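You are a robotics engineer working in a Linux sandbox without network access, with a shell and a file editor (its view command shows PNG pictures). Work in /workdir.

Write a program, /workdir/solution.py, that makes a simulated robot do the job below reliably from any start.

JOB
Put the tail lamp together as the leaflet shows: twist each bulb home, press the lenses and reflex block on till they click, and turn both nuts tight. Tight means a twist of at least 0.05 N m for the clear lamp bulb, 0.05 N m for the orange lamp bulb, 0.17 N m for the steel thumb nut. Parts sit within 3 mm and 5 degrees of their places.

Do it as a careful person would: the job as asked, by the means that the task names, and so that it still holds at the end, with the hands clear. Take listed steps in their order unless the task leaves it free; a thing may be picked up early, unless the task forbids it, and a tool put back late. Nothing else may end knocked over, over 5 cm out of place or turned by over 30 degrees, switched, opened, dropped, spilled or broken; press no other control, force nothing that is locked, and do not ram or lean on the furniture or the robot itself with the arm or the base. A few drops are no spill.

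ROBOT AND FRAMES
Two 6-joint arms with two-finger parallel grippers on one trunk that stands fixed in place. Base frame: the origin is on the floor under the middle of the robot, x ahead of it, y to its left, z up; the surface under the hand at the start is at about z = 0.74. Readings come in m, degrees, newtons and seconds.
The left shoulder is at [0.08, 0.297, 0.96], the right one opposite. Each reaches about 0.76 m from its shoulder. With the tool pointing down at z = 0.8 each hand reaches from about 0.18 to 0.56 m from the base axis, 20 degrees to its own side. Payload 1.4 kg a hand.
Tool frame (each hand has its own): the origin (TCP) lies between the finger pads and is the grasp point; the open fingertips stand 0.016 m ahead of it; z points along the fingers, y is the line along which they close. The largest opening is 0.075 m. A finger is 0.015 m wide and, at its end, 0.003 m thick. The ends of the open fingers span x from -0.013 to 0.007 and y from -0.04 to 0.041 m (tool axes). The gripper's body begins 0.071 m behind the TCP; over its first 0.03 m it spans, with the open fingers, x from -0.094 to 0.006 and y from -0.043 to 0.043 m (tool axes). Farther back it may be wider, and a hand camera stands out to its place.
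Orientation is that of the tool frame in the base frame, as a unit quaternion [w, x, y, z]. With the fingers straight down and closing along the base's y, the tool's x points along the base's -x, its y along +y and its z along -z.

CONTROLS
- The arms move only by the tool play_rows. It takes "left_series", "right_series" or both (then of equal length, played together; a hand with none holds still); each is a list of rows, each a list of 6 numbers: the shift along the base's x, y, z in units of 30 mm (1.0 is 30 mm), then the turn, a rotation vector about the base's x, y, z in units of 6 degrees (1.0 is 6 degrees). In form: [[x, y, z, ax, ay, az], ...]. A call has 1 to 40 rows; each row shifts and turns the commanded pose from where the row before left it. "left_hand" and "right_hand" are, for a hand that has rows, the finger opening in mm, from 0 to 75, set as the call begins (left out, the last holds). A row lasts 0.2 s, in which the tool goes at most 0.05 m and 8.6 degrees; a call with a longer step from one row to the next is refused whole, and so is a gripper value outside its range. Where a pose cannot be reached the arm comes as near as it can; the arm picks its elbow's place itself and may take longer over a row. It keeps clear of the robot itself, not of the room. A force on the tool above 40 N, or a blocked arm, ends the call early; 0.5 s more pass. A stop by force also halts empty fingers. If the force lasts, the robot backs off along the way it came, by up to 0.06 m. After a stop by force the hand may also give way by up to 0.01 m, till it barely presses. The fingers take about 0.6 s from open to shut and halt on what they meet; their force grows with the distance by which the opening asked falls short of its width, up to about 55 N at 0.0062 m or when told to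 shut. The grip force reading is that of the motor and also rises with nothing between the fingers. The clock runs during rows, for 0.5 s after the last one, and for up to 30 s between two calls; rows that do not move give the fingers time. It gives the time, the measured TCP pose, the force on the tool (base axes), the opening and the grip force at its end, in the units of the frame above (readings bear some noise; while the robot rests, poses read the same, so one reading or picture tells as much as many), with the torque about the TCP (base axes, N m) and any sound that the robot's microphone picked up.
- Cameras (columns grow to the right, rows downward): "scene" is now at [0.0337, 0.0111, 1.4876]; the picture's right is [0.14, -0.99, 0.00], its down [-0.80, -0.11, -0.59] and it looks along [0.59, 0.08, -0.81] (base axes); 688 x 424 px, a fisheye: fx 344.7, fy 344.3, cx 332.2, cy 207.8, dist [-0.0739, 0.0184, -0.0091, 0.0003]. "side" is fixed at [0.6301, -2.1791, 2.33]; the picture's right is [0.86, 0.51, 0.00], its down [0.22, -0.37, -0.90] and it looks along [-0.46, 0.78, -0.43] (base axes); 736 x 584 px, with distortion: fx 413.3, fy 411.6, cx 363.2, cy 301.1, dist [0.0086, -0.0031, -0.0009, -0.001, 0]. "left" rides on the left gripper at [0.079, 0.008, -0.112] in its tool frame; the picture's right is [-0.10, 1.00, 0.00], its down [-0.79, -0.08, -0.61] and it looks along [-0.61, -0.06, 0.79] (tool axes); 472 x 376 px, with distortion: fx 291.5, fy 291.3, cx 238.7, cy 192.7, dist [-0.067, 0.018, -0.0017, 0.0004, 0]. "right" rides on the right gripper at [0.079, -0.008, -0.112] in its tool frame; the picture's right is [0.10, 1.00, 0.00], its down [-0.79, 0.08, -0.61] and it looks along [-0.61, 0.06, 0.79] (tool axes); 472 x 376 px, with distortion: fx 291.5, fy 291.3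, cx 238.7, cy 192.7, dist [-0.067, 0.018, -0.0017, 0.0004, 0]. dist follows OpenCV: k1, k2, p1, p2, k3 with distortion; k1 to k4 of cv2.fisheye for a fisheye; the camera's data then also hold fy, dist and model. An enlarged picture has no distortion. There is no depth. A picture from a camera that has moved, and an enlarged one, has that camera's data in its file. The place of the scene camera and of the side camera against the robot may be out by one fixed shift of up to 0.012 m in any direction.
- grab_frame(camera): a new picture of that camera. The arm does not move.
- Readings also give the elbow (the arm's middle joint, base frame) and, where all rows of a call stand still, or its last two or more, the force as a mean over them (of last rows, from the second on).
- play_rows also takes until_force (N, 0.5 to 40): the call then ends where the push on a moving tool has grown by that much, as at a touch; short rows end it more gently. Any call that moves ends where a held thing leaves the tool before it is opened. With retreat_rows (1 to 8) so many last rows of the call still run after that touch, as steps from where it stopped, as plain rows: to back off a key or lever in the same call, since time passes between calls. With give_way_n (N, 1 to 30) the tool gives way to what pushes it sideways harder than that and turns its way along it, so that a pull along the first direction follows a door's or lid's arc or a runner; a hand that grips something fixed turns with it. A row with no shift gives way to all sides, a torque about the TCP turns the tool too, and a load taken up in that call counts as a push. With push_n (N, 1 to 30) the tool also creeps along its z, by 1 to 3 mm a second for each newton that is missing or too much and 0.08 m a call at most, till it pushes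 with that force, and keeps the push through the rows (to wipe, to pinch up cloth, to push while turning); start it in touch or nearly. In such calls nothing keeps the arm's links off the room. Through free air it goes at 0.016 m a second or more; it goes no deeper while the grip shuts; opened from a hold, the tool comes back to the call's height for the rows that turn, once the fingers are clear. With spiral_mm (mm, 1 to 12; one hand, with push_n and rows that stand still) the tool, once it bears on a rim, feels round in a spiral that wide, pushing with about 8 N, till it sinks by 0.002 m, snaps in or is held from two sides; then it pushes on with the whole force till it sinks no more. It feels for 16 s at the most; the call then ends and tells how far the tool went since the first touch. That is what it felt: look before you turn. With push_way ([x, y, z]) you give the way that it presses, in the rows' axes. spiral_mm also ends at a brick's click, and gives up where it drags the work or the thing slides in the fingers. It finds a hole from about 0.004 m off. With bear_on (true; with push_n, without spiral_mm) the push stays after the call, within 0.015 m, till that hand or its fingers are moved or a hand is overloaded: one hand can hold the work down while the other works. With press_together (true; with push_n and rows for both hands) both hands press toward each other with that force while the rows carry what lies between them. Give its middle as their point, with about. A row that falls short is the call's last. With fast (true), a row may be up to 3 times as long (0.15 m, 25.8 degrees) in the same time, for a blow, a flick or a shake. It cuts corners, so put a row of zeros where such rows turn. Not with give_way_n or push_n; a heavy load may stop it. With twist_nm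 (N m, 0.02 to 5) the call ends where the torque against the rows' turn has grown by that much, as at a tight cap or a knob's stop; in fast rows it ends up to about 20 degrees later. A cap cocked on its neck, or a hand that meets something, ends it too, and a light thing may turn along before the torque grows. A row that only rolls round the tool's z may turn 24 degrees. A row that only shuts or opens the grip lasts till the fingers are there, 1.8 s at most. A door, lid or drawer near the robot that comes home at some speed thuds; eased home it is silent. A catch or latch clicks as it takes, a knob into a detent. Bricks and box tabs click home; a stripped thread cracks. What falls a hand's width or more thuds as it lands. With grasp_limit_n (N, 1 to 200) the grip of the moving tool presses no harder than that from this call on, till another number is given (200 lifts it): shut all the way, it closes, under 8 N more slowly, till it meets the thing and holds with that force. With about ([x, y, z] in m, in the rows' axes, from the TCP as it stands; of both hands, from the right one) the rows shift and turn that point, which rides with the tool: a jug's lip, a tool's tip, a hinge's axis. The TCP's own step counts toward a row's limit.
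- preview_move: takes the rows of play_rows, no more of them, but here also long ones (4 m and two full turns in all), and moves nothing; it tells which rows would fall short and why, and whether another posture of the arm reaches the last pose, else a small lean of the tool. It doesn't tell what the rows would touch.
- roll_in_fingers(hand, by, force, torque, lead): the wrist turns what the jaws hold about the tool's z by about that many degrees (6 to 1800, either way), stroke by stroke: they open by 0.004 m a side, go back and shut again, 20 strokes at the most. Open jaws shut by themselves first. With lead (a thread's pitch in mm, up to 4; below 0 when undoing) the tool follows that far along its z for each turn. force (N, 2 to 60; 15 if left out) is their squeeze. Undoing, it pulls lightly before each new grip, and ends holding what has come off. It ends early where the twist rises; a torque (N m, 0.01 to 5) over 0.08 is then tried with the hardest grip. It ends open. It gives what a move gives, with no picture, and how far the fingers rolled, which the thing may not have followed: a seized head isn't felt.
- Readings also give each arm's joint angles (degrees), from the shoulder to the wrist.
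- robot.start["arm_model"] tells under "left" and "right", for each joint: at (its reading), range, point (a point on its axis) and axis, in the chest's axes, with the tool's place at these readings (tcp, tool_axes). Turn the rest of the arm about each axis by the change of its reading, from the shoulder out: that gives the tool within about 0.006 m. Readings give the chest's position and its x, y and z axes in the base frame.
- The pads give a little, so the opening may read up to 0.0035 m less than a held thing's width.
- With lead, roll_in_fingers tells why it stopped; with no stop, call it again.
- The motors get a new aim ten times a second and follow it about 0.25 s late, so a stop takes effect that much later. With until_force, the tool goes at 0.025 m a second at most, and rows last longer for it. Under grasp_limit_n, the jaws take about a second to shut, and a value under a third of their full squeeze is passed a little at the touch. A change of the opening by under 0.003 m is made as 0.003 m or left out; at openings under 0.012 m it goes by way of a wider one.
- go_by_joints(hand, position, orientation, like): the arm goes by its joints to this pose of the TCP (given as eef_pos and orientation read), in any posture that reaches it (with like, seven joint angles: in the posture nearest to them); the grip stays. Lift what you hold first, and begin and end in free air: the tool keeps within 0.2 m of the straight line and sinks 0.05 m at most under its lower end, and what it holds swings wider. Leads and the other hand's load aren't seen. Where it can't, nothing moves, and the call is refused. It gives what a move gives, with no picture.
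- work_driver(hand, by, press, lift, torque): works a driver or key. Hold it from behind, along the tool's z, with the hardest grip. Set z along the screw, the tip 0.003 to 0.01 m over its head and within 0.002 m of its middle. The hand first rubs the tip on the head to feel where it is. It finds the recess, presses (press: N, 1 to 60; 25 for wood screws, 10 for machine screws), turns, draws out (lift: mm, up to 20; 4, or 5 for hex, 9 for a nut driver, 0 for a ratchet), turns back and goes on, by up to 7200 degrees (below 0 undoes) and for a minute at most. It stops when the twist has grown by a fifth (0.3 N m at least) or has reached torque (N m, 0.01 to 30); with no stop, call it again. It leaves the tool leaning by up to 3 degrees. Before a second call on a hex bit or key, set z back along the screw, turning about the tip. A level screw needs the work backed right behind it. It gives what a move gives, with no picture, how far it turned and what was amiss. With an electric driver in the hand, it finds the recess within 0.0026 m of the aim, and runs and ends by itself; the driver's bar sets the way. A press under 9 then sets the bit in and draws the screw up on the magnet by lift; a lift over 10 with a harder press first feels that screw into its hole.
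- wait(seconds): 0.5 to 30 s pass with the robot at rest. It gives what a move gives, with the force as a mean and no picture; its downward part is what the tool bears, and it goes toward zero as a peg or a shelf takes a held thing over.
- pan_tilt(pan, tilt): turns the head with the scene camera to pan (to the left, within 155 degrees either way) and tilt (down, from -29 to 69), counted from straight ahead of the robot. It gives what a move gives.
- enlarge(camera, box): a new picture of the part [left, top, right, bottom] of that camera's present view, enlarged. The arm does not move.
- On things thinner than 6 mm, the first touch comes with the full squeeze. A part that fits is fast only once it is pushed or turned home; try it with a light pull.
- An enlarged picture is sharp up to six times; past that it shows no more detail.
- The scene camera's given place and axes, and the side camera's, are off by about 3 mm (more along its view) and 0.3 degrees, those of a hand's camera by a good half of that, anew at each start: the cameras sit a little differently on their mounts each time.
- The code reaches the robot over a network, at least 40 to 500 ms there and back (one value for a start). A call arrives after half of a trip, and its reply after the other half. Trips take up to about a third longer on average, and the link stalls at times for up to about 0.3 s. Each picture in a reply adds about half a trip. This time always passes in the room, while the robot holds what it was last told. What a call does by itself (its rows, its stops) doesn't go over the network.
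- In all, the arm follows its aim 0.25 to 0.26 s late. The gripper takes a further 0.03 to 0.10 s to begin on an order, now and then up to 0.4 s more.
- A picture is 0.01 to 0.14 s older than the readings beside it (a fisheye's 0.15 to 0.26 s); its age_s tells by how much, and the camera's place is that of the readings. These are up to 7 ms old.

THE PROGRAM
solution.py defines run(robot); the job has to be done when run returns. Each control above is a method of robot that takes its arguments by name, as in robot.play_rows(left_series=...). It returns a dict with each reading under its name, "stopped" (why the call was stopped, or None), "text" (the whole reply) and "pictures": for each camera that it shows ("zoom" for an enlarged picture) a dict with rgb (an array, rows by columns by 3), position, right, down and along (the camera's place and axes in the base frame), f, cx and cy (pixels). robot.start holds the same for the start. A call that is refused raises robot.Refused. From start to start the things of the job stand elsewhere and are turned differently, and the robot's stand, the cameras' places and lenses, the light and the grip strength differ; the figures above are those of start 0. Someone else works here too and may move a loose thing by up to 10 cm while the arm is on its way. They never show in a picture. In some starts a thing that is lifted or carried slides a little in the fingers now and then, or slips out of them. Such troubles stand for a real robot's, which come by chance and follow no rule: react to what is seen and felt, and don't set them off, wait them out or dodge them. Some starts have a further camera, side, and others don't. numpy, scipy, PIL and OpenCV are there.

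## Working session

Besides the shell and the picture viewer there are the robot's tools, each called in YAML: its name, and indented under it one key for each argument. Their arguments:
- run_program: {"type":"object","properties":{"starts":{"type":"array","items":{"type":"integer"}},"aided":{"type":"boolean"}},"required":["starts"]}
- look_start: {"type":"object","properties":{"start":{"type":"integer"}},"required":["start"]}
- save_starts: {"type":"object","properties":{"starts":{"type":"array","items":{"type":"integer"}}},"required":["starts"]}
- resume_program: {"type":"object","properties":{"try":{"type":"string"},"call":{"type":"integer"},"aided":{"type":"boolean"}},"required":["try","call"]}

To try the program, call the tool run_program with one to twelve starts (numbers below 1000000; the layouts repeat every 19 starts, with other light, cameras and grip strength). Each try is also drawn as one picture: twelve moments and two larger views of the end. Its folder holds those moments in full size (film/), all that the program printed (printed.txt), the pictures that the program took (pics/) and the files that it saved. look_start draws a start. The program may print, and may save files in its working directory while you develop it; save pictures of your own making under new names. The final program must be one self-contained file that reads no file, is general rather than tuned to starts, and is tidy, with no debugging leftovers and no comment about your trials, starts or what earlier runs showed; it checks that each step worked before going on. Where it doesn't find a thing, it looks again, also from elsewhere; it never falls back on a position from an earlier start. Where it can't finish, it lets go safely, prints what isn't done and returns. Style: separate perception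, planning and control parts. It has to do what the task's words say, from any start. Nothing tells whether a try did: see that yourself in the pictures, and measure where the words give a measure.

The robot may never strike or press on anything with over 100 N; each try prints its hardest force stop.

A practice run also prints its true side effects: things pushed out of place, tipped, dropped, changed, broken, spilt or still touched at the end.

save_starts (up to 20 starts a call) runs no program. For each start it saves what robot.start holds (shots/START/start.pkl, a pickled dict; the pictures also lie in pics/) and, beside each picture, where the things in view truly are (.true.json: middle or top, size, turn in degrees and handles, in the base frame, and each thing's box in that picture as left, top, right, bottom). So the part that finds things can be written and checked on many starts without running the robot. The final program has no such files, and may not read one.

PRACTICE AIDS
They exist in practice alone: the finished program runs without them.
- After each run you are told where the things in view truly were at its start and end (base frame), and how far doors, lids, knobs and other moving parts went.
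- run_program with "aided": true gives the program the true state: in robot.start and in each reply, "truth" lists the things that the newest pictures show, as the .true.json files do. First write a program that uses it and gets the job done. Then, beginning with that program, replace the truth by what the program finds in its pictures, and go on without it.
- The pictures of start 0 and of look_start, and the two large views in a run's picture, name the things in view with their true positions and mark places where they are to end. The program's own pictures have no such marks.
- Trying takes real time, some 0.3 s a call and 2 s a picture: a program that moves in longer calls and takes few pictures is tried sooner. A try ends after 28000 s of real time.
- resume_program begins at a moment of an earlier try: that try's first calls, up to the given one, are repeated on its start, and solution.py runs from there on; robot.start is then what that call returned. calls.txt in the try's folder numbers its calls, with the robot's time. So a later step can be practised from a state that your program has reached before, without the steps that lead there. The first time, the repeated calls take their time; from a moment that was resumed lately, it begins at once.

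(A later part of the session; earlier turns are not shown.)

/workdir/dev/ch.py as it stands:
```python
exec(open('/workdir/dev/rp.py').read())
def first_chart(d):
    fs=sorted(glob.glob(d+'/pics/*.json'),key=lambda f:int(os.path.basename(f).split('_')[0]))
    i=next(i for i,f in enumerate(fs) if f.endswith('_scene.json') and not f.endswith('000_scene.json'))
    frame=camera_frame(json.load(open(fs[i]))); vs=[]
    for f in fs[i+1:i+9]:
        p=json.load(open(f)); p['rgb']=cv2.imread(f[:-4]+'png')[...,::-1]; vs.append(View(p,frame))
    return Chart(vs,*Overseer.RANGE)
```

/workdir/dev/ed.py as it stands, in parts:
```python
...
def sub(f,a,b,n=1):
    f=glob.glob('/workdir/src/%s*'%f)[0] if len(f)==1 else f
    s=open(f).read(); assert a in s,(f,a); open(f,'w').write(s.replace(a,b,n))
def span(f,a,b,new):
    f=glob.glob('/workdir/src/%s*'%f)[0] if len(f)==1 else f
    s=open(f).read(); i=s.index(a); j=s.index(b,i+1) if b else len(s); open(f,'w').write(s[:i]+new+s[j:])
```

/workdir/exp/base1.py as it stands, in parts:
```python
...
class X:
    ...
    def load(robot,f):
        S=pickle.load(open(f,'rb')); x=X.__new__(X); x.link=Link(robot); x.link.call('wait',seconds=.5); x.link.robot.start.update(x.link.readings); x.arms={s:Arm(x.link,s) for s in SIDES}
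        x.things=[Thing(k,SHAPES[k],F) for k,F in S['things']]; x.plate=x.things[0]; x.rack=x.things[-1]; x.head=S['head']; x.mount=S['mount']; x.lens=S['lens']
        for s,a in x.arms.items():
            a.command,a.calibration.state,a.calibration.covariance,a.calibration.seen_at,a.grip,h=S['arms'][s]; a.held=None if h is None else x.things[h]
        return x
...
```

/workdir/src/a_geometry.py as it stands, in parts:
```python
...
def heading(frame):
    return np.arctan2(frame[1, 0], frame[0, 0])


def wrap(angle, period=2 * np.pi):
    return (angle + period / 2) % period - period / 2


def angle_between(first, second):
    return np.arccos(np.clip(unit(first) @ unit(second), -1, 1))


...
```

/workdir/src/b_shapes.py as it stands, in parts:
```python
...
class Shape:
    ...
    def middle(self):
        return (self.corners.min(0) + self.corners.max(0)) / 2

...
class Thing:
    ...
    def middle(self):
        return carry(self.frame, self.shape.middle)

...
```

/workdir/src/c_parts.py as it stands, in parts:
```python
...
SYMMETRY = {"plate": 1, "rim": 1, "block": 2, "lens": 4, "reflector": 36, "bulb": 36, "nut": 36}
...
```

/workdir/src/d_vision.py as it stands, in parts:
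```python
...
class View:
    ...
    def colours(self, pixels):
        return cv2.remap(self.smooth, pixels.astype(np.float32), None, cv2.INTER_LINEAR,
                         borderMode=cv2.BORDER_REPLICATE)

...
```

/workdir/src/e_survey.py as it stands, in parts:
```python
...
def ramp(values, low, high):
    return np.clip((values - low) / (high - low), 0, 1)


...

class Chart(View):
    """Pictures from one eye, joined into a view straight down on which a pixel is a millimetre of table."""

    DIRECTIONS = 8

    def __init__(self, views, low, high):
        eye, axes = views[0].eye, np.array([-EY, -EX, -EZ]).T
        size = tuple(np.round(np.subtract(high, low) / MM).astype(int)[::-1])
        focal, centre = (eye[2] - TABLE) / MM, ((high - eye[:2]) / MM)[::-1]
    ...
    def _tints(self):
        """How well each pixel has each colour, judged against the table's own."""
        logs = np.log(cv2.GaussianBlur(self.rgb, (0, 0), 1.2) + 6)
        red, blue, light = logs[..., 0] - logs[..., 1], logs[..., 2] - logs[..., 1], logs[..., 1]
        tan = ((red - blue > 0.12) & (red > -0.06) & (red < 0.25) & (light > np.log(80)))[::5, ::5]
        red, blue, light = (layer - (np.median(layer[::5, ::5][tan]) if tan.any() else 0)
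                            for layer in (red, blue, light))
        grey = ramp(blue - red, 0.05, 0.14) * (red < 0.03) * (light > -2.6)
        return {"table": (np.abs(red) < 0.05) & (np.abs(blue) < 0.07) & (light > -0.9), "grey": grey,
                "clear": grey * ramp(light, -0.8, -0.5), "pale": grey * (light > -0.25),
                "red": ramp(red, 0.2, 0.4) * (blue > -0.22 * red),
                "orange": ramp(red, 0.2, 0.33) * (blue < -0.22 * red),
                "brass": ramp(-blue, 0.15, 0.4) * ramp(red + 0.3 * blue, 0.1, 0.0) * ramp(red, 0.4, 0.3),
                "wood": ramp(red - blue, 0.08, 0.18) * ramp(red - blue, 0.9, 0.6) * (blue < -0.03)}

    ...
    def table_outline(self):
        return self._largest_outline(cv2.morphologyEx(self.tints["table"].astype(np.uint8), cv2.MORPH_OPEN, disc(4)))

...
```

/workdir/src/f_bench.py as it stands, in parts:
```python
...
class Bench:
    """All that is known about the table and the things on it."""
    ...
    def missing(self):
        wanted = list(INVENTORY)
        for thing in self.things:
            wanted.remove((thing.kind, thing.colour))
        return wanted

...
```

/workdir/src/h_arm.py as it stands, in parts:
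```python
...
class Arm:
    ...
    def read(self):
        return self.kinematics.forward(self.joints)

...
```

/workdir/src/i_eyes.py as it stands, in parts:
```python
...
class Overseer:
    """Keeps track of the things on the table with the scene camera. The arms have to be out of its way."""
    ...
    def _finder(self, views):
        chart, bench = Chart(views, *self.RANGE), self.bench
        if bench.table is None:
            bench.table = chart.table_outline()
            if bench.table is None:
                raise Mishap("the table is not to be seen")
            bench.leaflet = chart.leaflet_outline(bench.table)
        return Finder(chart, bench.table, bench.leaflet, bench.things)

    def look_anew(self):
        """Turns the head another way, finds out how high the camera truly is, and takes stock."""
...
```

View /workdir/view/a.png

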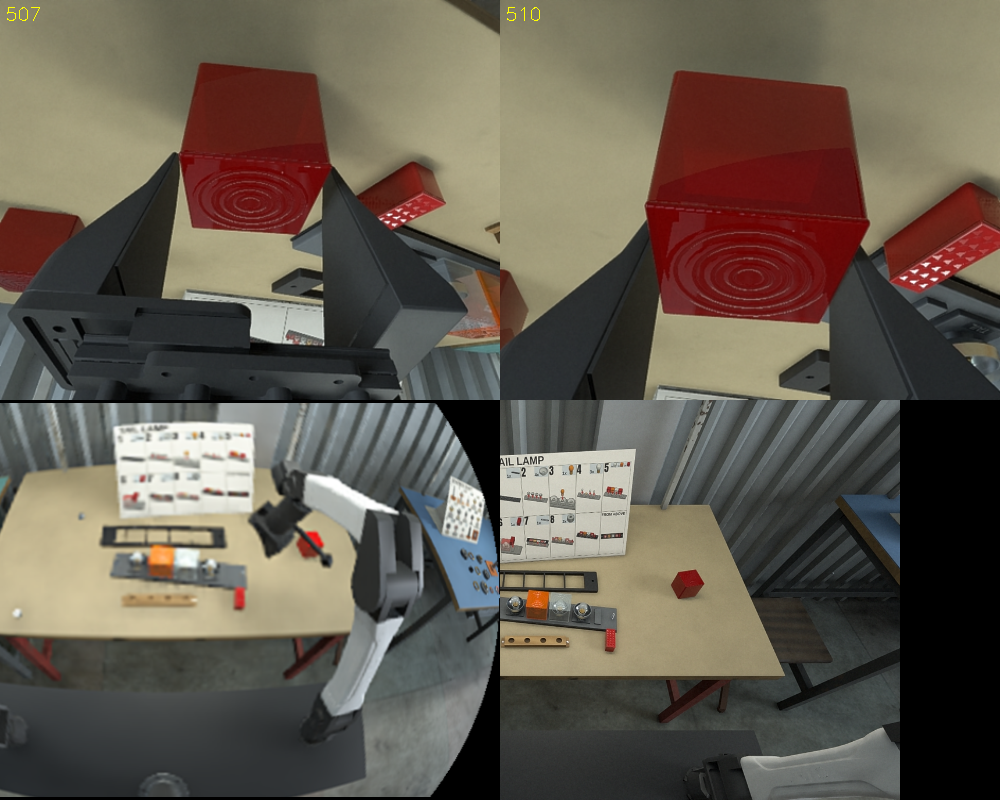

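```bash
cd /workdir && sed -n '1,125p' src/g_plan.py; sed -n '/^class Terrain/,$p' src/f_bench.py; sed -n '/^class Levels/,/^class Seat/p' src/f_bench.py
```

```text
# =============================================================================
# Planning: grasps, the way of a part to its seat, and the arm's paths
# =============================================================================

WIDEST = 0.075
GAPS = ((15 * MM, 0.0), (8 * MM, 0.8))      # how much wider than a part the fingers open, and the cost of that
SNUG_GAPS = ((5 * MM, 1.6), (3.2 * MM, 3.2))  # enough for letting go
HOP_COST, BLIND_COST, STRADDLE_COST = 3.0, 5.0, 12.0
DROOP = 0.08        # how far a carried part may hang below its path, in parts of its radius
# Where to leave a toppled nut on its way: a hand can turn it by 80 degrees, and it falls the rest.
RIGHTING_LIES = [(tilt, range(0, 360, 30)) for tilt in (10, 90, 100)]
PLATE_SHIFTS = ((20 * MM, 0), (37 * MM, 0), (110 * MM, 22), (220 * MM, 26))      # to put it nearer, and the cost


@dataclass(eq=False)
class Grasp:
    """A way to hold a part: the tool's poses in the part's frame, all alike by the part's symmetry."""
    tools: np.ndarray
    width: float
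    cost: float = 0.0
    seats: bool = True      # whether the part can be seated while so held


def leaning(point, bearing, lean, pad=(0, 0, 0)):
    """The tool, leant from the vertical towards a bearing, with a spot of its pads at a point."""
    return pose(point, turn(EZ * bearing) @ turn(-EY * lean) @ DOWN) @ pose(np.negative(pad))


def fingertips_at(point, bearing, lean):
    """The tool with its lowest corner as high as a point and the end of its pads right above that."""
    lowest = max(9 * np.cos(lean) + x * np.sin(lean) for x in (-3, 7.5)) * MM
    return leaning(np.add(point, EZ * lowest), bearing, lean, PAD)


@functools.cache
def grasps_of(kind):
    def around(tool, cants=(0,)):
        return np.vstack([spins(kind) @ turned(tool, np.cross(tool[:3, 1], EZ) * cant * DEG) for cant in cants])

    leans = np.arange(-20, 51, 5) * DEG
    if kind == "bulb":
        lying, glass = inverse(resting(SHAPES[kind], turn(EY * BULB_TILT * DEG))), EZ * GLASS_MIDDLE * MM
        across = [Grasp(around(leaning(glass, 0, lean, PAD)), 25 * MM, seats=abs(lean) < 1)
                  for lean in np.r_[-130:-50:10, -50:51:5, 60:131:10] * DEG]
        askew = [Grasp(around(pose(glass, lying[:3, :3]) @ leaning(0, bearing * DEG, lean, PAD)), 25 * MM, 3.0, False)
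                 for bearing in (-20, 20, -160, 160) for lean in leans[::2]]
        endwise = [Grasp(around(lying @ fingertips_at(EZ * (TABLE + 3 * MM), bearing * DEG, lean)), 48 * MM, 1.5, False)
                   for bearing in (-90, 90) for lean in leans[::2]]
        return across + askew + endwise
    if kind == "reflector":
        return [Grasp(around(leaning(EZ * 18 * MM, 0, lean, PAD)), 49.5 * MM) for lean in np.arange(-35, 51, 5) * DEG]
    if kind == "nut":
        lying = inverse(resting(SHAPES[kind], turn(EY * np.pi / 2)))
        righting = [Grasp(around(leaning(EZ * height * MM, 0, lean * DEG, PAD + EZ * 4 * MM)), 21 * MM, cost, False)
                    for height, cost, some in ((10.5, 3.0, range(-135, 136, 10)), (6.0, 4.0, (-135, 145)))
                    for lean in some]
        endwise = [Grasp(around(lying @ fingertips_at(EZ * (TABLE + 2 * MM), bearing * DEG, lean)), 16 * MM, 3.0, False)
                   for bearing in (-90, 90) for lean in leans[1::2]]
        return [Grasp(around(fingertips_at(EZ * 3 * MM, 0, lean)), 21 * MM) for lean in leans] + righting + endwise
    if kind == "lens":
        return [Grasp(around(fingertips_at(np.array([-back, 0, height]) * MM, 0, lean)), 57.6 * MM, cost, not back)
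                for back, height, cost in ((0, 36, 0.0), (0, 45, 0.5), (0, 51.5, 4.0), (18, 44, 1.0), (24, 48, 3.0))
                for lean in np.r_[-20:66:5, 68] * DEG]
    if kind == "block":
        return [Grasp(around(fingertips_at(EZ * 11 * MM, bearing * DEG, lean), (0, -4, 4)), width * MM)
                for bearing, width in ((0, 57.6), (90, 23.6)) for lean in leans]
    if kind == "plate":
        return [Grasp(around(fingertips_at(np.array([BAYS[2], 0, 21]) * MM, bearing * DEG, lean)), 20.2 * MM)
                for bearing in range(0, 360, 15) for lean in leans]
    return [Grasp(around(fingertips_at(np.array([x, -side * back, 2]) * MM, side * 90 * DEG, lean)),
                  width * MM, back / 25, seats=x > 150)
            for x, width in ((161.3, 42.9), (-162.3, 40.9)) for side in (-1, 1) for back in (0, 18) for lean in leans]


def reach_cost(arm, tools, least_room=1 * DEG):
    """How awkward each pose is for an arm that comes down to it from above; infinite out of reach."""
    raised = tools.copy()
    raised[..., 2, 3] += 0.07
    joints, room = arm.solve(tools)
    room = np.minimum(room, arm.solve(raised)[1])
    slant = np.arccos(np.clip(-tools[..., 2, 2], -1, 1))
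    cost = (3 * np.exp(-np.maximum(room, least_room) / (4 * DEG)) + (slant / (45 * DEG)) ** 2
            + 0.3 * (joints[..., 5] / (90 * DEG)) ** 2)
    return np.where(room > least_room, cost, np.inf)


def lies_free(bench, terrain, thing, places, level=-1):
    """For each of some poses, whether a part so placed is on the table and keeps a level of margin to all else."""
    places, edges = np.reshape(places, (-1, 4, 4)), ConvexHull(bench.table).equations
    skin = np.vstack(skin_of(thing.shape, 14))
    points = (skin @ places[:, :3, :3].transpose(0, 2, 1) + places[:, None, :3, 3]) * [1, 1, 0] + EZ * (TABLE + MM / 2)
    free = ((terrain.headroom(points, level) > 0) & (points[..., 0] > CHEST_FRONT)).all(1)
    free[free] = (points[free][..., :2] @ edges[:, :2].T + edges[:, 2] < -0.03).all((1, 2))
    return free


def free_places(bench, thing):
    """Poses on bare table in which a part could be put down on its way."""
    terrain, places = Terrain(bench, [thing]), []
    spots = list(itertools.product(np.arange(0.24, 0.68, 0.04), np.arange(-0.7, 0.7, 0.04), [0]))
    for tilt, headings in RIGHTING_LIES if thing.kind == "nut" and thing.frame[2, 2] < 0.9 else LIES[thing.kind][:1]:
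        for rotation in turns_of(tilt, sorted({angle // 15 * 15 for angle in headings})):
            frames = np.tile(resting(thing.shape, rotation), (len(spots), 1, 1))
            frames[:, :3, 3] += spots
            places += list(frames[lies_free(bench, terrain, thing, frames)])
    return places


@dataclass
class Hop:
    """One pick and one placement: into a seat, or (with no seat) onto the table."""
    cost: float
    thing: Thing
    arm: "Arm"
    grasp: Grasp
    take: np.ndarray        # the tool in the part's frame as it is picked up
    opening: float
    seat: Seat
    place: np.ndarray
    leave: np.ndarray       # the tool in the frame of the place


class Router:
    """Finds the cheapest chain of hops that brings a part into one of some seats, or to one of some places.

class Terrain:
    """How high things stand on each square millimetre, drawn with several margins around them."""

    LOW, SIZE = np.array([-0.45, -1.0]), np.array([1550, 2000])
    MARGINS = (0, 2, 4, 7, 11)

    def __init__(self, bench, without=()):
        blocks = [] if bench.leaflet is None else [(240, bench.leaflet)]
        for thing in [*bench.things, *(HAZARD.at(pose((*spot[:2], TABLE))) for spot in bench.hazards)]:
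            if thing not in without:
                bodies = [carry(thing.frame, solid.corners) for solid in thing.shape.solids]
                blocks += [((corners[:, 2].max() - TABLE) / MM, corners[:, :2]) for corners in bodies]
        self.heights = np.zeros((len(self.MARGINS), *self.SIZE), np.uint8)
        for top, corners in sorted(blocks, key=lambda block: block[0]):
            outline = cv2.convexHull(np.round((corners - self.LOW)[:, ::-1] / MM * 16).astype(np.int32))
            for layer, margin in zip(self.heights, self.MARGINS):
                cv2.fillConvexPoly(layer, outline, round(top + margin), shift=4)
                if margin:
                    cv2.polylines(layer, [outline], True, round(top + margin), 2 * margin, shift=4)

    def headroom(self, points, levels):
        """How far each point lies above the things, with the margin of its level."""
        cells = np.clip(((points[..., :2] - self.LOW) / MM + 0.5).astype(np.int32), 0, self.SIZE - 1)
        return points[..., 2] - TABLE - self.heights[levels, cells[..., 0], cells[..., 1]] * MM

    def crowding(self, tools, opening, mirror):
        """For each pose of the hand: 0 where it has plenty of room, up to infinity where it touches."""
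        skin, levels = hand_skin(opening, mirror)
        points = skin @ tools[:, :3, :3].transpose(0, 2, 1) + tools[:, None, :3, 3]
        free = clears_table(tools, opening, mirror) & (depth_in_chest(points) < 3 * MM)
        cost = np.where(free, 200 * depth_in_chest(points - CHEST_MARGIN), np.inf)
        for extra, price in enumerate((np.inf, 1.5, 0.7)):
            cost[(self.headroom(points, levels + extra) < 0).any(1)] += price
        return cost

    def straddling(self, tools, width, mirror):
        """For each pose of the hand, whether its fingers, shut on a part, could catch on a neighbour as wide."""
        return np.isinf(self.crowding(tools, width - 3 * MM, mirror))

    def blindness(self, tools):
        """For each pose of the hand, how badly its camera sees the fingertips: hidden, level or past the chest."""
        sight = np.linspace([64, 0, -86], [21, 0, -14], 12) * MM @ tools[:, :3, :3].transpose(0, 2, 1)
        hidden = (self.headroom(sight + tools[:, None, :3, 3], 2) < 0).any(1)
        behind = ramp(sight[:, 0, 0] + tools[:, 0, 3], 0.19, 0.15)
        return np.maximum(hidden, 0.3 * ramp(sight[:, 0, 2], 25 * MM, 8 * MM)) + 4 * behind


@functools.cache
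def skin_of(shape, *spacings):
    """Points on each solid of a shape; the last spacing holds for all further solids."""
    return [solid.surface(spacings[min(index, len(spacings) - 1)] * MM) for index, solid in enumerate(shape.solids)]


def hand_skin(opening, mirror):
    """Points on the hand in tool axes, and the level of margin that each needs."""
    groups = [(points + EY * side * opening / 2, int(index > 1)) for side in (-1, 1)
              for index, points in enumerate(skin_of(FINGERS[side], 4, 5, 9, 14))]
    groups += [(points, 2) for points in skin_of(PALM, 22, 40) + skin_of(BOOMS[mirror], 12, 9)]
    return (np.vstack([points for points, _ in groups]),
            np.concatenate([np.full(len(points), level) for points, level in groups]))


def laden_skin(arm, opening):
    """Points on a hand and on what it holds, in tool axes."""
    load = [carry(arm.grip, points) for points in skin_of(arm.held.shape, 14)] if arm.held else []
    return np.vstack([hand_skin(opening, arm.mirror)[0], *load])


def depth_in_chest(points):
    """How far some points have to move forward to be clear of the shelf that bears the arms."""
    x, y, z = np.moveaxis(points, -1, 0)
    depths = np.min([CHEST_FRONT - x, 0.45 - np.abs(y), 2 * (0.885 - z), 2 * (z - 0.78)], axis=0)
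    return np.clip(depths.max(-1), 0, 0.03)


def clears_table(tools, opening, mirror):
    """For each pose of the hand, whether all of it keeps its margin above the table."""
    skin, levels = hand_skin(opening, mirror)
    outer = ConvexHull(skin).vertices
    return (tools[:, 2, :3] @ skin[outer].T + tools[:, 2, 3:] > TABLE + (1 + 2.5 * levels[outer]) * MM).all(1)
class Levels:
    """Heights of a part's foot on its way into a seat."""
    entry: float        # where it is lined up, above all that stands around
    mouths: tuple       # where it can catch
    release: float      # where the hand lets go
    rest: float         # where it then lies
    home: float         # where it is once it is fast

    @staticmethod
    def of(entry, mouths, release, rest, home):
        return Levels(entry * MM, tuple(mouth * MM for mouth in mouths), release * MM, rest * MM, home * MM)


LEVELS = {"reflector": Levels.of(56, [SOCKET_TOP + 1.5], REFLECTOR_FOOT + 0.8, REFLECTOR_FOOT, REFLECTOR_FOOT),
          "bulb": Levels.of(56, [SOCKET_TOP], BULB_FOOT + 0.7, BULB_FOOT, BULB_FOOT - 2),
          "lens": Levels.of(80, [REFLECTOR_FOOT + 23, BOSS_TOP + 0.5], PLATE_TOP + 1.2, PLATE_TOP + 1.5, PLATE_TOP),
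          "block": Levels.of(80, [BOSS_TOP + 0.5], PLATE_TOP + 1.2, PLATE_TOP + 1.5, PLATE_TOP),
          "rim": Levels.of(105, [PLATE_TOP + 58], PLATE_TOP + 29, PLATE_TOP, PLATE_TOP),
          "nut": Levels.of(60, [STUD_TOP + 0.3], STUD_TOP - 6, STUD_TOP - 6, PLATE_TOP + RIM_TOP + 0.5)}


@dataclass(eq=False)
class Seat:
```

```bash
cd /workdir && cat dev/dbg.py dev/ed.py; python dev/dbg.py "mishaps=2,real=14000,stop='block'"
```

```text
import sys,glob
# usage: dbg.py "stop='lens',mishaps=1" : debug build
src='\n\n\n'.join(open(f).read().strip('\n') for f in sorted(glob.glob('/workdir/src/*.py'))+['/workdir/dev/z_debug.py']+sys.argv[2:])+'\nCONFIG=dict(%s)\n'%sys.argv[1]+"CONFIG.update(CONFIG.get('per',{}).get(int(os.getcwd().split('start')[-1].split('_')[0]),{}))\n"
compile(src,'s','exec'); open('/workdir/solution.py','w').write(src)
import glob
def sub(f,a,b,n=1):
    f=glob.glob('/workdir/src/%s*'%f)[0] if len(f)==1 else f
    s=open(f).read(); assert a in s,(f,a); open(f,'w').write(s.replace(a,b,n))
def span(f,a,b,new):
    f=glob.glob('/workdir/src/%s*'%f)[0] if len(f)==1 else f
    s=open(f).read(); i=s.index(a); j=s.index(b,i+1) if b else len(s); open(f,'w').write(s[:i]+new+s[j:])
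```

run_program:
  starts: [291]
  aided: true

```text
start 291: the program ran to its end; ended at 830 s after 617 calls; force stops 0; side effects: none; picture: runs/053_start291/film.png
truly, at the start (base frame, m): lamp back plate middle [0.535, -0.05, 0.758], turned -90.0 degrees; lamp reflector middle [0.374, 0.003, 0.751], turned -5.0 degrees; lamp reflector middle [0.467, 0.242, 0.751], turned 72.0 degrees; lamp reflector middle [0.333, 0.129, 0.751], turned 46.0 degrees; lamp reflector middle [0.413, 0.32, 0.751], turned 18.0 degrees; lamp rim middle [0.649, -0.001, 0.746], turned 89.0 degrees; clear lamp bulb middle [0.346, -0.179, 0.751], turned -22.0 degrees; orange lamp bulb middle [0.448, -0.132, 0.751], turned -94.0 degrees; clear lamp bulb middle [0.383, -0.149, 0.751], turned -144.0 degrees; clear lamp bulb middle [0.406, 0.141, 0.751], turned -151.0 degrees; red lens middle [0.413, -0.325, 0.769], turned 18.0 degrees; orange lens middle [0.677, -0.322, 0.769], turned -1.0 degrees; clear lens middle [0.503, -0.285, 0.769], turned 100.0 degrees; red lens middle [0.616, -0.449, 0.769], turned 11.0 degrees; red reflex block middle [0.441, -0.209, 0.753], turned -99.0 degrees; steel thumb nut middle [0.385, 0.39, 0.748], turned -72.0 degrees
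truly, at the end (base frame, m): lamp back plate middle [0.524, -0.043, 0.758], turned -96.0 degrees; lamp reflector middle [0.515, -0.123, 0.769], turned -37.0 degrees; lamp reflector middle [0.535, 0.069, 0.769], turned 45.0 degrees; lamp reflector middle [0.521, -0.059, 0.769], turned 12.0 degrees; lamp reflector middle [0.528, 0.005, 0.769], turned -17.0 degrees; lamp rim middle [0.649, -0.001, 0.746], turned 89.0 degrees; clear lamp bulb middle [0.535, 0.068, 0.782], turned 18.0 degrees; orange lamp bulb middle [0.529, 0.005, 0.782], turned 33.0 degrees; clear lamp bulb middle [0.515, -0.123, 0.782], turned 109.0 degrees; clear lamp bulb middle [0.522, -0.059, 0.782], turned 51.0 degrees; red lens middle [0.515, -0.123, 0.781], turned 83.0 degrees; orange lens middle [0.529, 0.005, 0.781], turned 84.0 degrees; clear lens middle [0.522, -0.059, 0.781], turned 84.0 degrees; red lens middle [0.535, 0.068, 0.781], turned -6.0 degrees; red reflex block middle [0.437, -0.208, 0.753], turned -96.0 degrees; steel thumb nut middle [0.385, 0.39, 0.748], turned -72.0 degrees
```

```bash
cd /workdir && dev/sum.sh 053
```

```text
== 053_start291
 |31 Rref 20>20 m. |67 Rref 25>25 m. |96 Lref 25>25 m. |126 Lref 30>30 m.s. |160 Rbul 40>-40 m. twT |212 Lbul 35>-45 m.s. twT |267 Lbul -35>45 m. twT |318 Rbul -30>50 m. twT |366 Rlen 25>25 m.s. m.s.!p |427 Rlen 40>40 m. m.s.!p |485 Rlen 20>20 m. m.!p |538 Rlen 35>35t |565 Llen 40>40 m. m.s.!p
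END 617 t=830 undone 4 real 738 cpu 79
```

```bash
cd /workdir && python - <<'P'
import glob,re
for f in sorted(glob.glob('runs/*/log.txt')):
    L=open(f).read().split('\n'); last=None
    for i,l in enumerate(L):
        if ' PICK ' in l: last=l; k=i
        if 'MISHAP' in l and 'slipped' in l:
            nxt=next((m for m in L[i:] if ' PICK ' in m),'')
            st=next((m for m in L[k:i][::-1] if '!!' in m),'')
            print(f[5:-8],'|',' '.join(last.split()[:12])[:70],'| insp',sum('inspect' in m for m in L[k:i]),re.findall(r'row \d+',st),'|',' '.join(nxt.split()[3:11])[:50])
print(len(glob.glob('runs/*/log.txt')))
P
W=170 dev/lg 053:291 485 505 '.'
```

```text
026_start24 | 138 188 PICK left grey nut [609.4 301.5 747.8] lean 30 > | insp 1 ['row 9'] | left grey nut [580.3 321.4 747.8] lean 25
032_start77 | 725 1287 PICK left grey nut [539.2 223.3 748. ] lean -15 | insp 1 ['row 1'] | left grey nut [479.8 137.9 748. ] lean
037_start105 | 67 146 PICK right grey plate [587.3 -20.5 758.5] lean 35 > | insp 1 ['row 8'] | right grey plate [537.1 -15.4 758.5] lean 25
047_start177 | 664 1210 PICK right grey rim [ 443.2 -421. 745.8] lean 0 | insp 1 ['row 8'] | right grey rim [ 482.8 -422.8 745.8] lean
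047_start200 | 876 1621 PICK left grey rim [439.9 377.4 745.8] lean -20 > | insp 0 ['row 3'] | left grey rim [440.3 378.2 745.8] lean 40
047_start203 | 974 1564 PICK left grey nut [570.7 13.5 748. ] lean 35 | insp 1 ['row 1'] | left grey nut [567.1 -5.9 748. ] lean
048_start231 | 778 1176 PICK right grey rim [484.2 301.6 745.8] lean 50 > | insp 1 ['row 8'] | left grey rim [472.7 278.4 745.8] lean 5
049_start237 | 539 919 PICK right orange lens [ 440.3 -298.7 768.9] lean 50 | insp 0 ['row 3'] | right orange lens [ 442.7 -295.5 768.9] lean
049_start238 | 747 1388 PICK right red lens [ 786.4 -139.4 768.9] lean 65 | insp 1 ['row 6'] | right red lens [ 748.5 -158.2 768.9] lean
049_start238 | 798 1501 PICK left red lens [326.1 104.6 768.9] lean 10 > | insp 1 ['row 11'] | left red lens [307.5 94.6 768.9] lean 30
050_start269 | 56 115 PICK right grey plate [595.1 -37.7 758.5] lean 35 > | insp 1 ['row 6'] | right grey reflector [439.2 53.5 751.3] lean 25
050_start276 | 842 1261 PICK left grey rim [614.6 83.4 745.8] lean 15 > | insp 1 ['row 4'] | left grey rim [593.3 83.2 745.8] lean -5
050_start276 | 896 1334 PICK left grey rim [396.1 377.9 745.8] lean -20 > | insp 1 ['row 6'] | left grey rim [392.1 380.1 745.8] lean -20
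177
485 take_stock calls 2 missing [] head [33.4 -2.3 1475.3] real 610 cpu 70
485 PICK right red lens [419.1 -327.9 768.9] lean 20 > 20 TAIL lens cost 5.4 q [-4.9 24.7 121. 16.9 7.9 -22.]
487 locate r lens x1 sup 0.94/0.96 n138 [0.3 -1.2 0.2] [-0.1 0.2 -0.3] slide [0.2 0.4 0. -0.8] 
489 locate r lens x1 sup 0.95/0.96 n150 [-0.1 0.9 0.5] [0.1 -0. 0.1] slide [0.1 0.2 0. -0.] 
489 close_in -> [-0.8 0.9 27.6] [-0. 0.4 -0.]
491 locate r lens x1 sup 0.95/0.96 n164 [-0.1 0.3 0.] [-0.1 0.1 0.] slide [0.2 -0. 0. -0.] 
493 locate r lens x1 sup 0.97/0.97 n164 [0.2 0.1 -0.1] [-0. 0.1 -0.] slide [0.3 0. 0. -0.] 
495 locate r lens x1 sup 0.96/0.97 n167 [-0. -0.4 -0.4] [-0. 0. -0.1] slide [0.1 0. 0. 0.] 
495 close_in -> [2.4 -0.9 0.7] [-0.1 -0.5 -0.1]
498 inspect lens x1 sup 0.80 [-0.7 0.2 -0.4] [0. -0.8 0.1] op 57.4 T[291.8 -87.9 54.] tilt 0 est[291. -83.2 53.9] 
498 INSERT right TAIL lens
500 locate r plate x1 sup 0.93/0.86 n173 [-0.7 -0.3 0.1] [-0. -0.1 -0.1] slide [0.2 0.2 0. -0.1] 
501 inspect lens x1 sup 0.79 [-0. 0. -0.1] [0. 0.3 0.1] op 57.4 T[81.4 -0.9 109.] tilt 1 est[80.9 -0. 108.2] 
503 locate r plate x1 sup 0.93/0.86 n177 [-0.2 0.5 -0.3] [-0. -0. 0.1] slide [0.3 0. 0. -0.3] 
503 close_in -> [-2.6 -0.3 75.] [-0.2 0.2 0.4]
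503 _PASS_MOUTH right
505 locate r plate x1 sup 0.96/0.92 n176 [0.1 -0.2 0.6] [-0. -0. -0.] slide [-0.4 0.4 0. 0.4] 
```

save_starts:
  starts: [600000,600001,600002,600003,600004,600005,600006,600007,600008,600009,600010,600011,600012,600013,600014,600015,600016,600017,600018,300020]

```text
shots/600000: start.pkl, pics/000_scene.true.json, pics/000_right.true.json, pics/000_left.true.json
shots/600001: start.pkl, pics/000_scene.true.json, pics/000_right.true.json, pics/000_left.true.json
shots/600002: start.pkl, pics/000_scene.true.json, pics/000_right.true.json, pics/000_left.true.json
shots/600003: start.pkl, pics/000_scene.true.json, pics/000_right.true.json, pics/000_left.true.json, pics/000_side.true.json
shots/600004: start.pkl, pics/000_scene.true.json, pics/000_right.true.json, pics/000_left.true.json
shots/600005: start.pkl, pics/000_scene.true.json, pics/000_right.true.json, pics/000_left.true.json
shots/600006: start.pkl, pics/000_scene.true.json, pics/000_right.true.json, pics/000_left.true.json
shots/600007: start.pkl, pics/000_scene.true.json, pics/000_right.true.json, pics/000_left.true.json
shots/600008: start.pkl, pics/000_scene.true.json, pics/000_right.true.json, pics/000_left.true.json
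shots/600009: start.pkl, pics/000_scene.true.json, pics/000_right.true.json, pics/000_left.true.json
shots/600010: start.pkl, pics/000_scene.true.json, pics/000_right.true.json, pics/000_left.true.json
shots/600011: start.pkl, pics/000_scene.true.json, pics/000_right.true.json, pics/000_left.true.json
shots/600012: start.pkl, pics/000_scene.true.json, pics/000_right.true.json, pics/000_left.true.json
shots/600013: start.pkl, pics/000_scene.true.json, pics/000_right.true.json, pics/000_left.true.json
shots/600014: start.pkl, pics/000_scene.true.json, pics/000_right.true.json, pics/000_left.true.json
shots/600015: start.pkl, pics/000_scene.true.json, pics/000_right.true.json, pics/000_left.true.json, pics/000_side.true.json
shots/600016: start.pkl, pics/000_scene.true.json, pics/000_right.true.json, pics/000_left.true.json
shots/600017: start.pkl, pics/000_scene.true.json, pics/000_right.true.json, pics/000_left.true.json, pics/000_side.true.json
shots/600018: start.pkl, pics/000_scene.true.json, pics/000_right.true.json, pics/000_left.true.json
shots/300020: start.pkl, pics/000_scene.true.json, pics/000_right.true.json, pics/000_left.true.json, pics/000_side.true.json
```

```bash
cd /workdir; ls shots | wc -l; ls shots/300020 shots/300020/pics; df -h /workdir | tail -1; cat > /tmp/col.py <<'P'
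exec(open('/workdir/dev/ch.py').read())
os.makedirs('/workdir/data/charts',exist_ok=True)
for d in sorted(glob.glob('/workdir/runs/0[345]*')):
    out='/workdir/data/charts/%s.png'%d.split('/')[-1]
    if os.path.exists(out) or not os.path.exists(d+'/pics/000_scene.json') or 'from' in d: continue
    try: c=first_chart(d)
    except Exception as e: print(d,repr(e)[:40]); continue
    cv2.imwrite(out,c.rgb[...,::-1].clip(0,255).astype(np.uint8))
P
time python /tmp/col.py | tail -5; ls data/charts | wc -l
```

```text
39
shots/300020:
pics
start.pkl

shots/300020/pics:
000_left.json
000_left.png
000_left.true.json
000_right.json
000_right.png
000_right.true.json
000_scene.json
000_scene.png
000_scene.true.json
000_side.json
000_side.png
000_side.true.json
/dev/vda        252G   26G   56G  32% /
/workdir/runs/042_start0 StopIteration()
98
real	0m41.368s
user	0m39.209s
sys	0m0.928s
```

```bash
cd /workdir && cat > /tmp/col2.py <<'P'
exec(open('/workdir/dev/ch.py').read())
def ref(red,blue,light):
    counts,reds,blues=np.histogram2d(red.ravel(),blue.ravel(),200,[(-1,1)]*2,weights=np.exp(light).ravel())
    sm=cv2.GaussianBlur(counts,(0,0),1.5); out=[]
    for k in range(2):
        _,top,_,(b,r)=cv2.minMaxLoc(sm); m=np.hypot(red-reds[r]-.005,blue-blues[b]-.005)<0.04
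        out.append((top,np.median(red[m]),np.median(blue[m]),np.exp(np.median(light[m]))-6)); cv2.circle(sm,(b,r),6,0,-1)
    return out
R=[]
for f in sorted(glob.glob('/workdir/data/charts/*.png')):
    rgb=cv2.imread(f)[...,::-1].astype(np.float32)
    logs=np.log(cv2.GaussianBlur(rgb,(0,0),1.2)+6)[::5,::5]
    red,blue,light=logs[...,0]-logs[...,1],logs[...,2]-logs[...,1],logs[...,1]
    tan=((red-blue>0.12)&(red>-0.06)&(red<0.25)&(light>np.log(80)))
    a,b=ref(red,blue,light)
    R.append((f[-20:-4].split('/')[-1],a[1],a[2],a[3],b[0]/a[0],b[1]-a[1],b[2]-a[2],np.median(red[tan])-a[1],np.median(blue[tan])-a[2],np.median(light[tan])-np.log(a[3]+6)))
A=np.array([r[1:] for r in R]); np.set_printoptions(precision=3)
print('red blue light 2nd d2r d2b oldr oldb oldl'); print(np.percentile(A,[0,5,50,95,100],axis=0))
for k in (0,1,2,3):
    o=np.argsort(A[:,k]); print(k,[(R[i][0],round(A[i,k],2).item()) for i in [*o[:3],*o[-3:]]])
P
python /tmp/col2.py
```

```text
red blue light 2nd d2r d2b oldr oldb oldl
[[  0.005  -0.287 120.719   0.176  -0.113   0.154  -0.034  -0.001  -0.098]
 [  0.022  -0.273 133.821   0.196  -0.103   0.156  -0.001  -0.001  -0.009]
 [  0.065  -0.224 150.45    0.303  -0.068   0.172   0.     -0.     -0.006]
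 [  0.118  -0.178 171.785   0.418  -0.064   0.194   0.      0.004   0.005]
 [  0.183  -0.169 176.509   0.468  -0.06    0.206   0.      0.136   0.016]]
0 [('047_start219', 0.01), ('048_start220', 0.01), ('046_start165', 0.01), ('052_start292', 0.12), ('048_start222', 0.13), ('052_start300020', 0.18)]
1 [('052_start300020', -0.29), ('052_start500003', -0.28), ('051_start285', -0.28), ('051_start280', -0.17), ('047_start219', -0.17), ('046_start181', -0.17)]
2 [('047_start173', 120.72), ('045_start158', 123.81), ('046_start164', 127.25), ('039_start143', 175.14), ('050_start276', 175.33), ('046_start165', 176.51)]
3 [('051_start282', 0.18), ('046_start168', 0.18), ('051_start288', 0.18), ('049_start238', 0.44), ('039_start143', 0.46), ('052_start295', 0.47)]
```

```bash
cd /workdir && python - <<'P'
exec(open('dev/ed.py').read())
span('e','''        red, blue, light = logs[..., 0] - logs[..., 1]''','''        grey = ramp(blue - red''','''        colours = logs - logs[..., 1:2] * np.float32([1, 0, 1])
        red, light, blue = np.moveaxis(colours - table_colour(colours[::5, ::5].reshape(-1, 3)), -1, 0)
''')
sub('e','''class Chart(View):''','''def table_colour(colours):
    """The commonest bright and warm colour. Colours are logarithms: of red by green, green, and blue by green."""
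    red, light, blue = colours.T
    weights = np.exp(light) * ramp(red - blue, -0.3, 0.5)
    counts, reds, blues = np.histogram2d(red, blue, np.arange(-1, 1, 0.01), weights=weights)
    column, row = cv2.minMaxLoc(cv2.GaussianBlur(counts, (0, 0), 1.5))[3]
    distance = np.hypot(red - reds[row:row + 2].mean(), blue - blues[column:column + 2].mean())
    return np.median(colours[distance < distance.min() + 0.04], axis=0)


class Chart(View):''')
sub('i','''        if bench.table is None:
            bench.table = chart.table_outline()''','''        if not bench.plate:
            bench.table = chart.table_outline()''')
P
sed -n '/^class Seat/,/^class Terrain/p' src/f_bench.py
cat > dev/aug.py <<'P'
exec(open('/workdir/dev/ch.py').read())
class FakeLink:
    def __init__(s,d,aug):
        fs=sorted(glob.glob(d+'/pics/*.json'),key=lambda f:int(os.path.basename(f).split('_')[0]))
        s.i=next(i for i,f in enumerate(fs) if f.endswith('_scene.json') and not f.endswith('000_scene.json')); s.fs=fs; s.aug=aug
        s.readings={'pictures':{'scene':s.pic(s.i)}}
    def pic(s,i):
        p=json.load(open(s.fs[i])); p['rgb']=s.aug(cv2.imread(s.fs[i][:-4]+'png')[...,::-1]); return p
    def call(s,name,**k):
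        if name=='grab_frame': s.k=s.i; return s.readings
        if name=='enlarge': s.k+=1; return {'pictures':{'zoom':s.pic(s.k)}}
def survey(d,aug=lambda x:x):
    b=Bench(); Overseer(FakeLink(d,aug),b).look_anew(); return b
def make_aug(rng):
    warm,green,gain,gamma,sat,blur,noise=rng.uniform(-.14,.14),rng.uniform(-.05,.05),np.exp(rng.uniform(-.3,.15)),np.exp(rng.uniform(-.12,.12)),rng.uniform(.85,1.15),rng.uniform(.1,1.2),rng.uniform(0,3)
    def aug(x):
        x=x.astype(np.float32); m=x.mean(2,keepdims=True); x=(m+(x-m)*sat).clip(0)
        x=150*(x/150)**gamma*gain*np.exp([warm,green,-warm]); x=cv2.GaussianBlur(x,(0,0),blur)
        return (x+rng.normal(0,noise,x.shape)).clip(0,255).astype(np.uint8)
    return aug,'w%.2f g%.2f gain%.2f gam%.2f sat%.2f bl%.1f n%.1f'%(warm,green,gain,gamma,sat,blur,noise)
def cmp(a,b):
    out=[]
    for x,y,tag in((a,b,'-'),(b,a,'+')):
        for t in x.things:
            if not any(o.kind==t.kind and o.colour==t.colour and np.linalg.norm(o.middle-t.middle)<.012 and angle_between(o.frame[:3,2],t.frame[:3,2])<.5 and (SYMMETRY.get(t.kind)!=1 or abs(wrap(heading(o.frame)-heading(t.frame)))<.1) for o in y.things): out.append(tag+t.colour[0]+t.kind+'@%.2f,%.2f'%tuple(t.middle[:2]))
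    ar=lambda o: 0 if o is None else ConvexHull(o).volume
    if abs(ar(a.table)-ar(b.table))>.08: out.append('table %.2f %.2f'%(ar(a.table),ar(b.table)))
    if abs(ar(a.leaflet)-ar(b.leaflet))>.03: out.append('leaf %.2f %.2f'%(ar(a.leaflet),ar(b.leaflet)))
    return out
def one(d):
    a=survey(d); aug,tag=make_aug(np.random.default_rng(int(d.split('start')[1]))); b=survey(d,aug); c=cmp(a,b)
    if c or a.missing(): print(d[-13:],a.missing(),tag,c,flush=True)
if __name__=='__main__':
    from multiprocessing import Pool
    ds=['/workdir/runs/'+os.path.basename(f)[:-4] for f in sorted(glob.glob('/workdir/data/charts/*.png'))]
    ds=[d for d in ds if len(sys.argv)<2 or d.split('start')[1] in sys.argv[1:]]
    Pool(2).map(one,ds,1); print('done',len(ds))
P
timeout 570 python dev/aug.py
```

```text
class Seat:
    """A part's place on the plate or in the rack."""
    name: str
    kind: str
    colour: str
    x: float
    levels: Levels
    base: str = "plate"
    thing: Thing = None
    fast: bool = False
    clicked: bool = False
    failures: int = 0       # how often its part would not go home


def lamp_steps():
    """The leaflet's steps in their order; the seats of one step may be filled in any order."""
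    def seats(kind, places):
        return [Seat(f"{name} {kind}", kind, colour, x * MM, LEVELS[kind]) for name, x, colour in places]

    def bays(*colours):
        return [place for place in zip(("STOP", "TURN", "BACK", "TAIL"), BAYS, colours) if place[2]]

    return [seats("reflector", bays(*["grey"] * 4)),
            seats("bulb", bays(None, "orange", None, None)),
            seats("bulb", bays("clear", None, "clear", "clear")),
            seats("lens", bays(None, "orange", "clear", None)),     # inner ones first, for the fingers' sake
            seats("lens", bays("red", None, None, "red")),
            seats("block", [("reflex", BLOCK_BAY, "red")]),
            seats("rim", [("lamp", 0, "grey")]),
            seats("nut", zip(("left", "right"), STUDS, ["grey"] * 2))]


def rack_seats():
    levels = Levels.of(35, [RACK_TOP], *[RACK_FLOOR] * 3)
    return [Seat("rack's hole", "bulb", "any", x * MM, levels, "rack") for x in RACK_HOLES]


class Bench:
    """All that is known about the table and the things on it."""

    def __init__(self):
        self.things = []
        self.table = self.leaflet = None        # outlines on the table's plane
        self.hazards = []                       # spots around which something may stand unseen
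        self.steps = lamp_steps()

    @property
    def seats(self):
        return [seat for step in self.steps for seat in step]

    def first(self, kind):
        return next((thing for thing in self.things if thing.kind == kind), None)

    @property
    def plate(self):
        return self.first("plate")

    @property
    def fitted(self):
        return [seat.thing for seat in self.seats if seat.thing]

    @property
    def lamp(self):
        return [self.plate] + self.fitted if self.plate else []

    @property
    def loose(self):
        return [thing for thing in self.things if thing not in self.lamp]

    @property
    def parts(self):
        """The parts that are still to be fitted."""
        return [thing for thing in self.loose if thing.kind != "rack"]

    @property
    def groups(self):
        """The things, gathered into those that move together."""
        return [self.lamp] * bool(self.plate) + [[thing] for thing in self.loose]

    def whole(self, thing):
        """A thing with all that is fitted to it."""
        return self.lamp if thing is self.plate else [thing]

    def missing(self):
        wanted = list(INVENTORY)
        for thing in self.things:
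            wanted.remove((thing.kind, thing.colour))
        return wanted

    def place_of(self, seat, height=None):
        """The pose of a part in a seat, by default at the height at which it is let go."""
        return self.first(seat.base).frame @ pose((seat.x, 0, seat.levels.release if height is None else height))

    def free_holes(self):
        return [seat for seat in rack_seats() if self.first("rack")
                and all(np.linalg.norm(thing.position - self.place_of(seat)[:3, 3]) > 12 * MM for thing in self.things)]

    def unseat(self, thing):
        for seat in self.seats:
            if seat.thing is thing:
                seat.thing, seat.fast, seat.clicked, seat.failures = None, False, False, 0

    def forget(self, thing):
        self.unseat(thing)
        self.things.remove(thing)
        self.hazards.append(thing.middle)


class Terrain:
/045_start158 [] w0.13 g0.03 gain0.97 gam1.02 sat1.07 bl1.2 n1.0 ['-gnut@0.74,0.25', '+gnut@1.00,-0.48']
/048_start230 [] w-0.14 g0.00 gain1.12 gam1.13 sat0.97 bl1.1 n3.0 ['-gnut@0.72,0.23', '+gnut@0.72,0.23']
/050_start249 [] w0.13 g0.05 gain1.13 gam0.90 sat1.11 bl1.1 n0.0 ['-gnut@0.72,0.24', '+gnut@0.73,0.25']
done 98
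```

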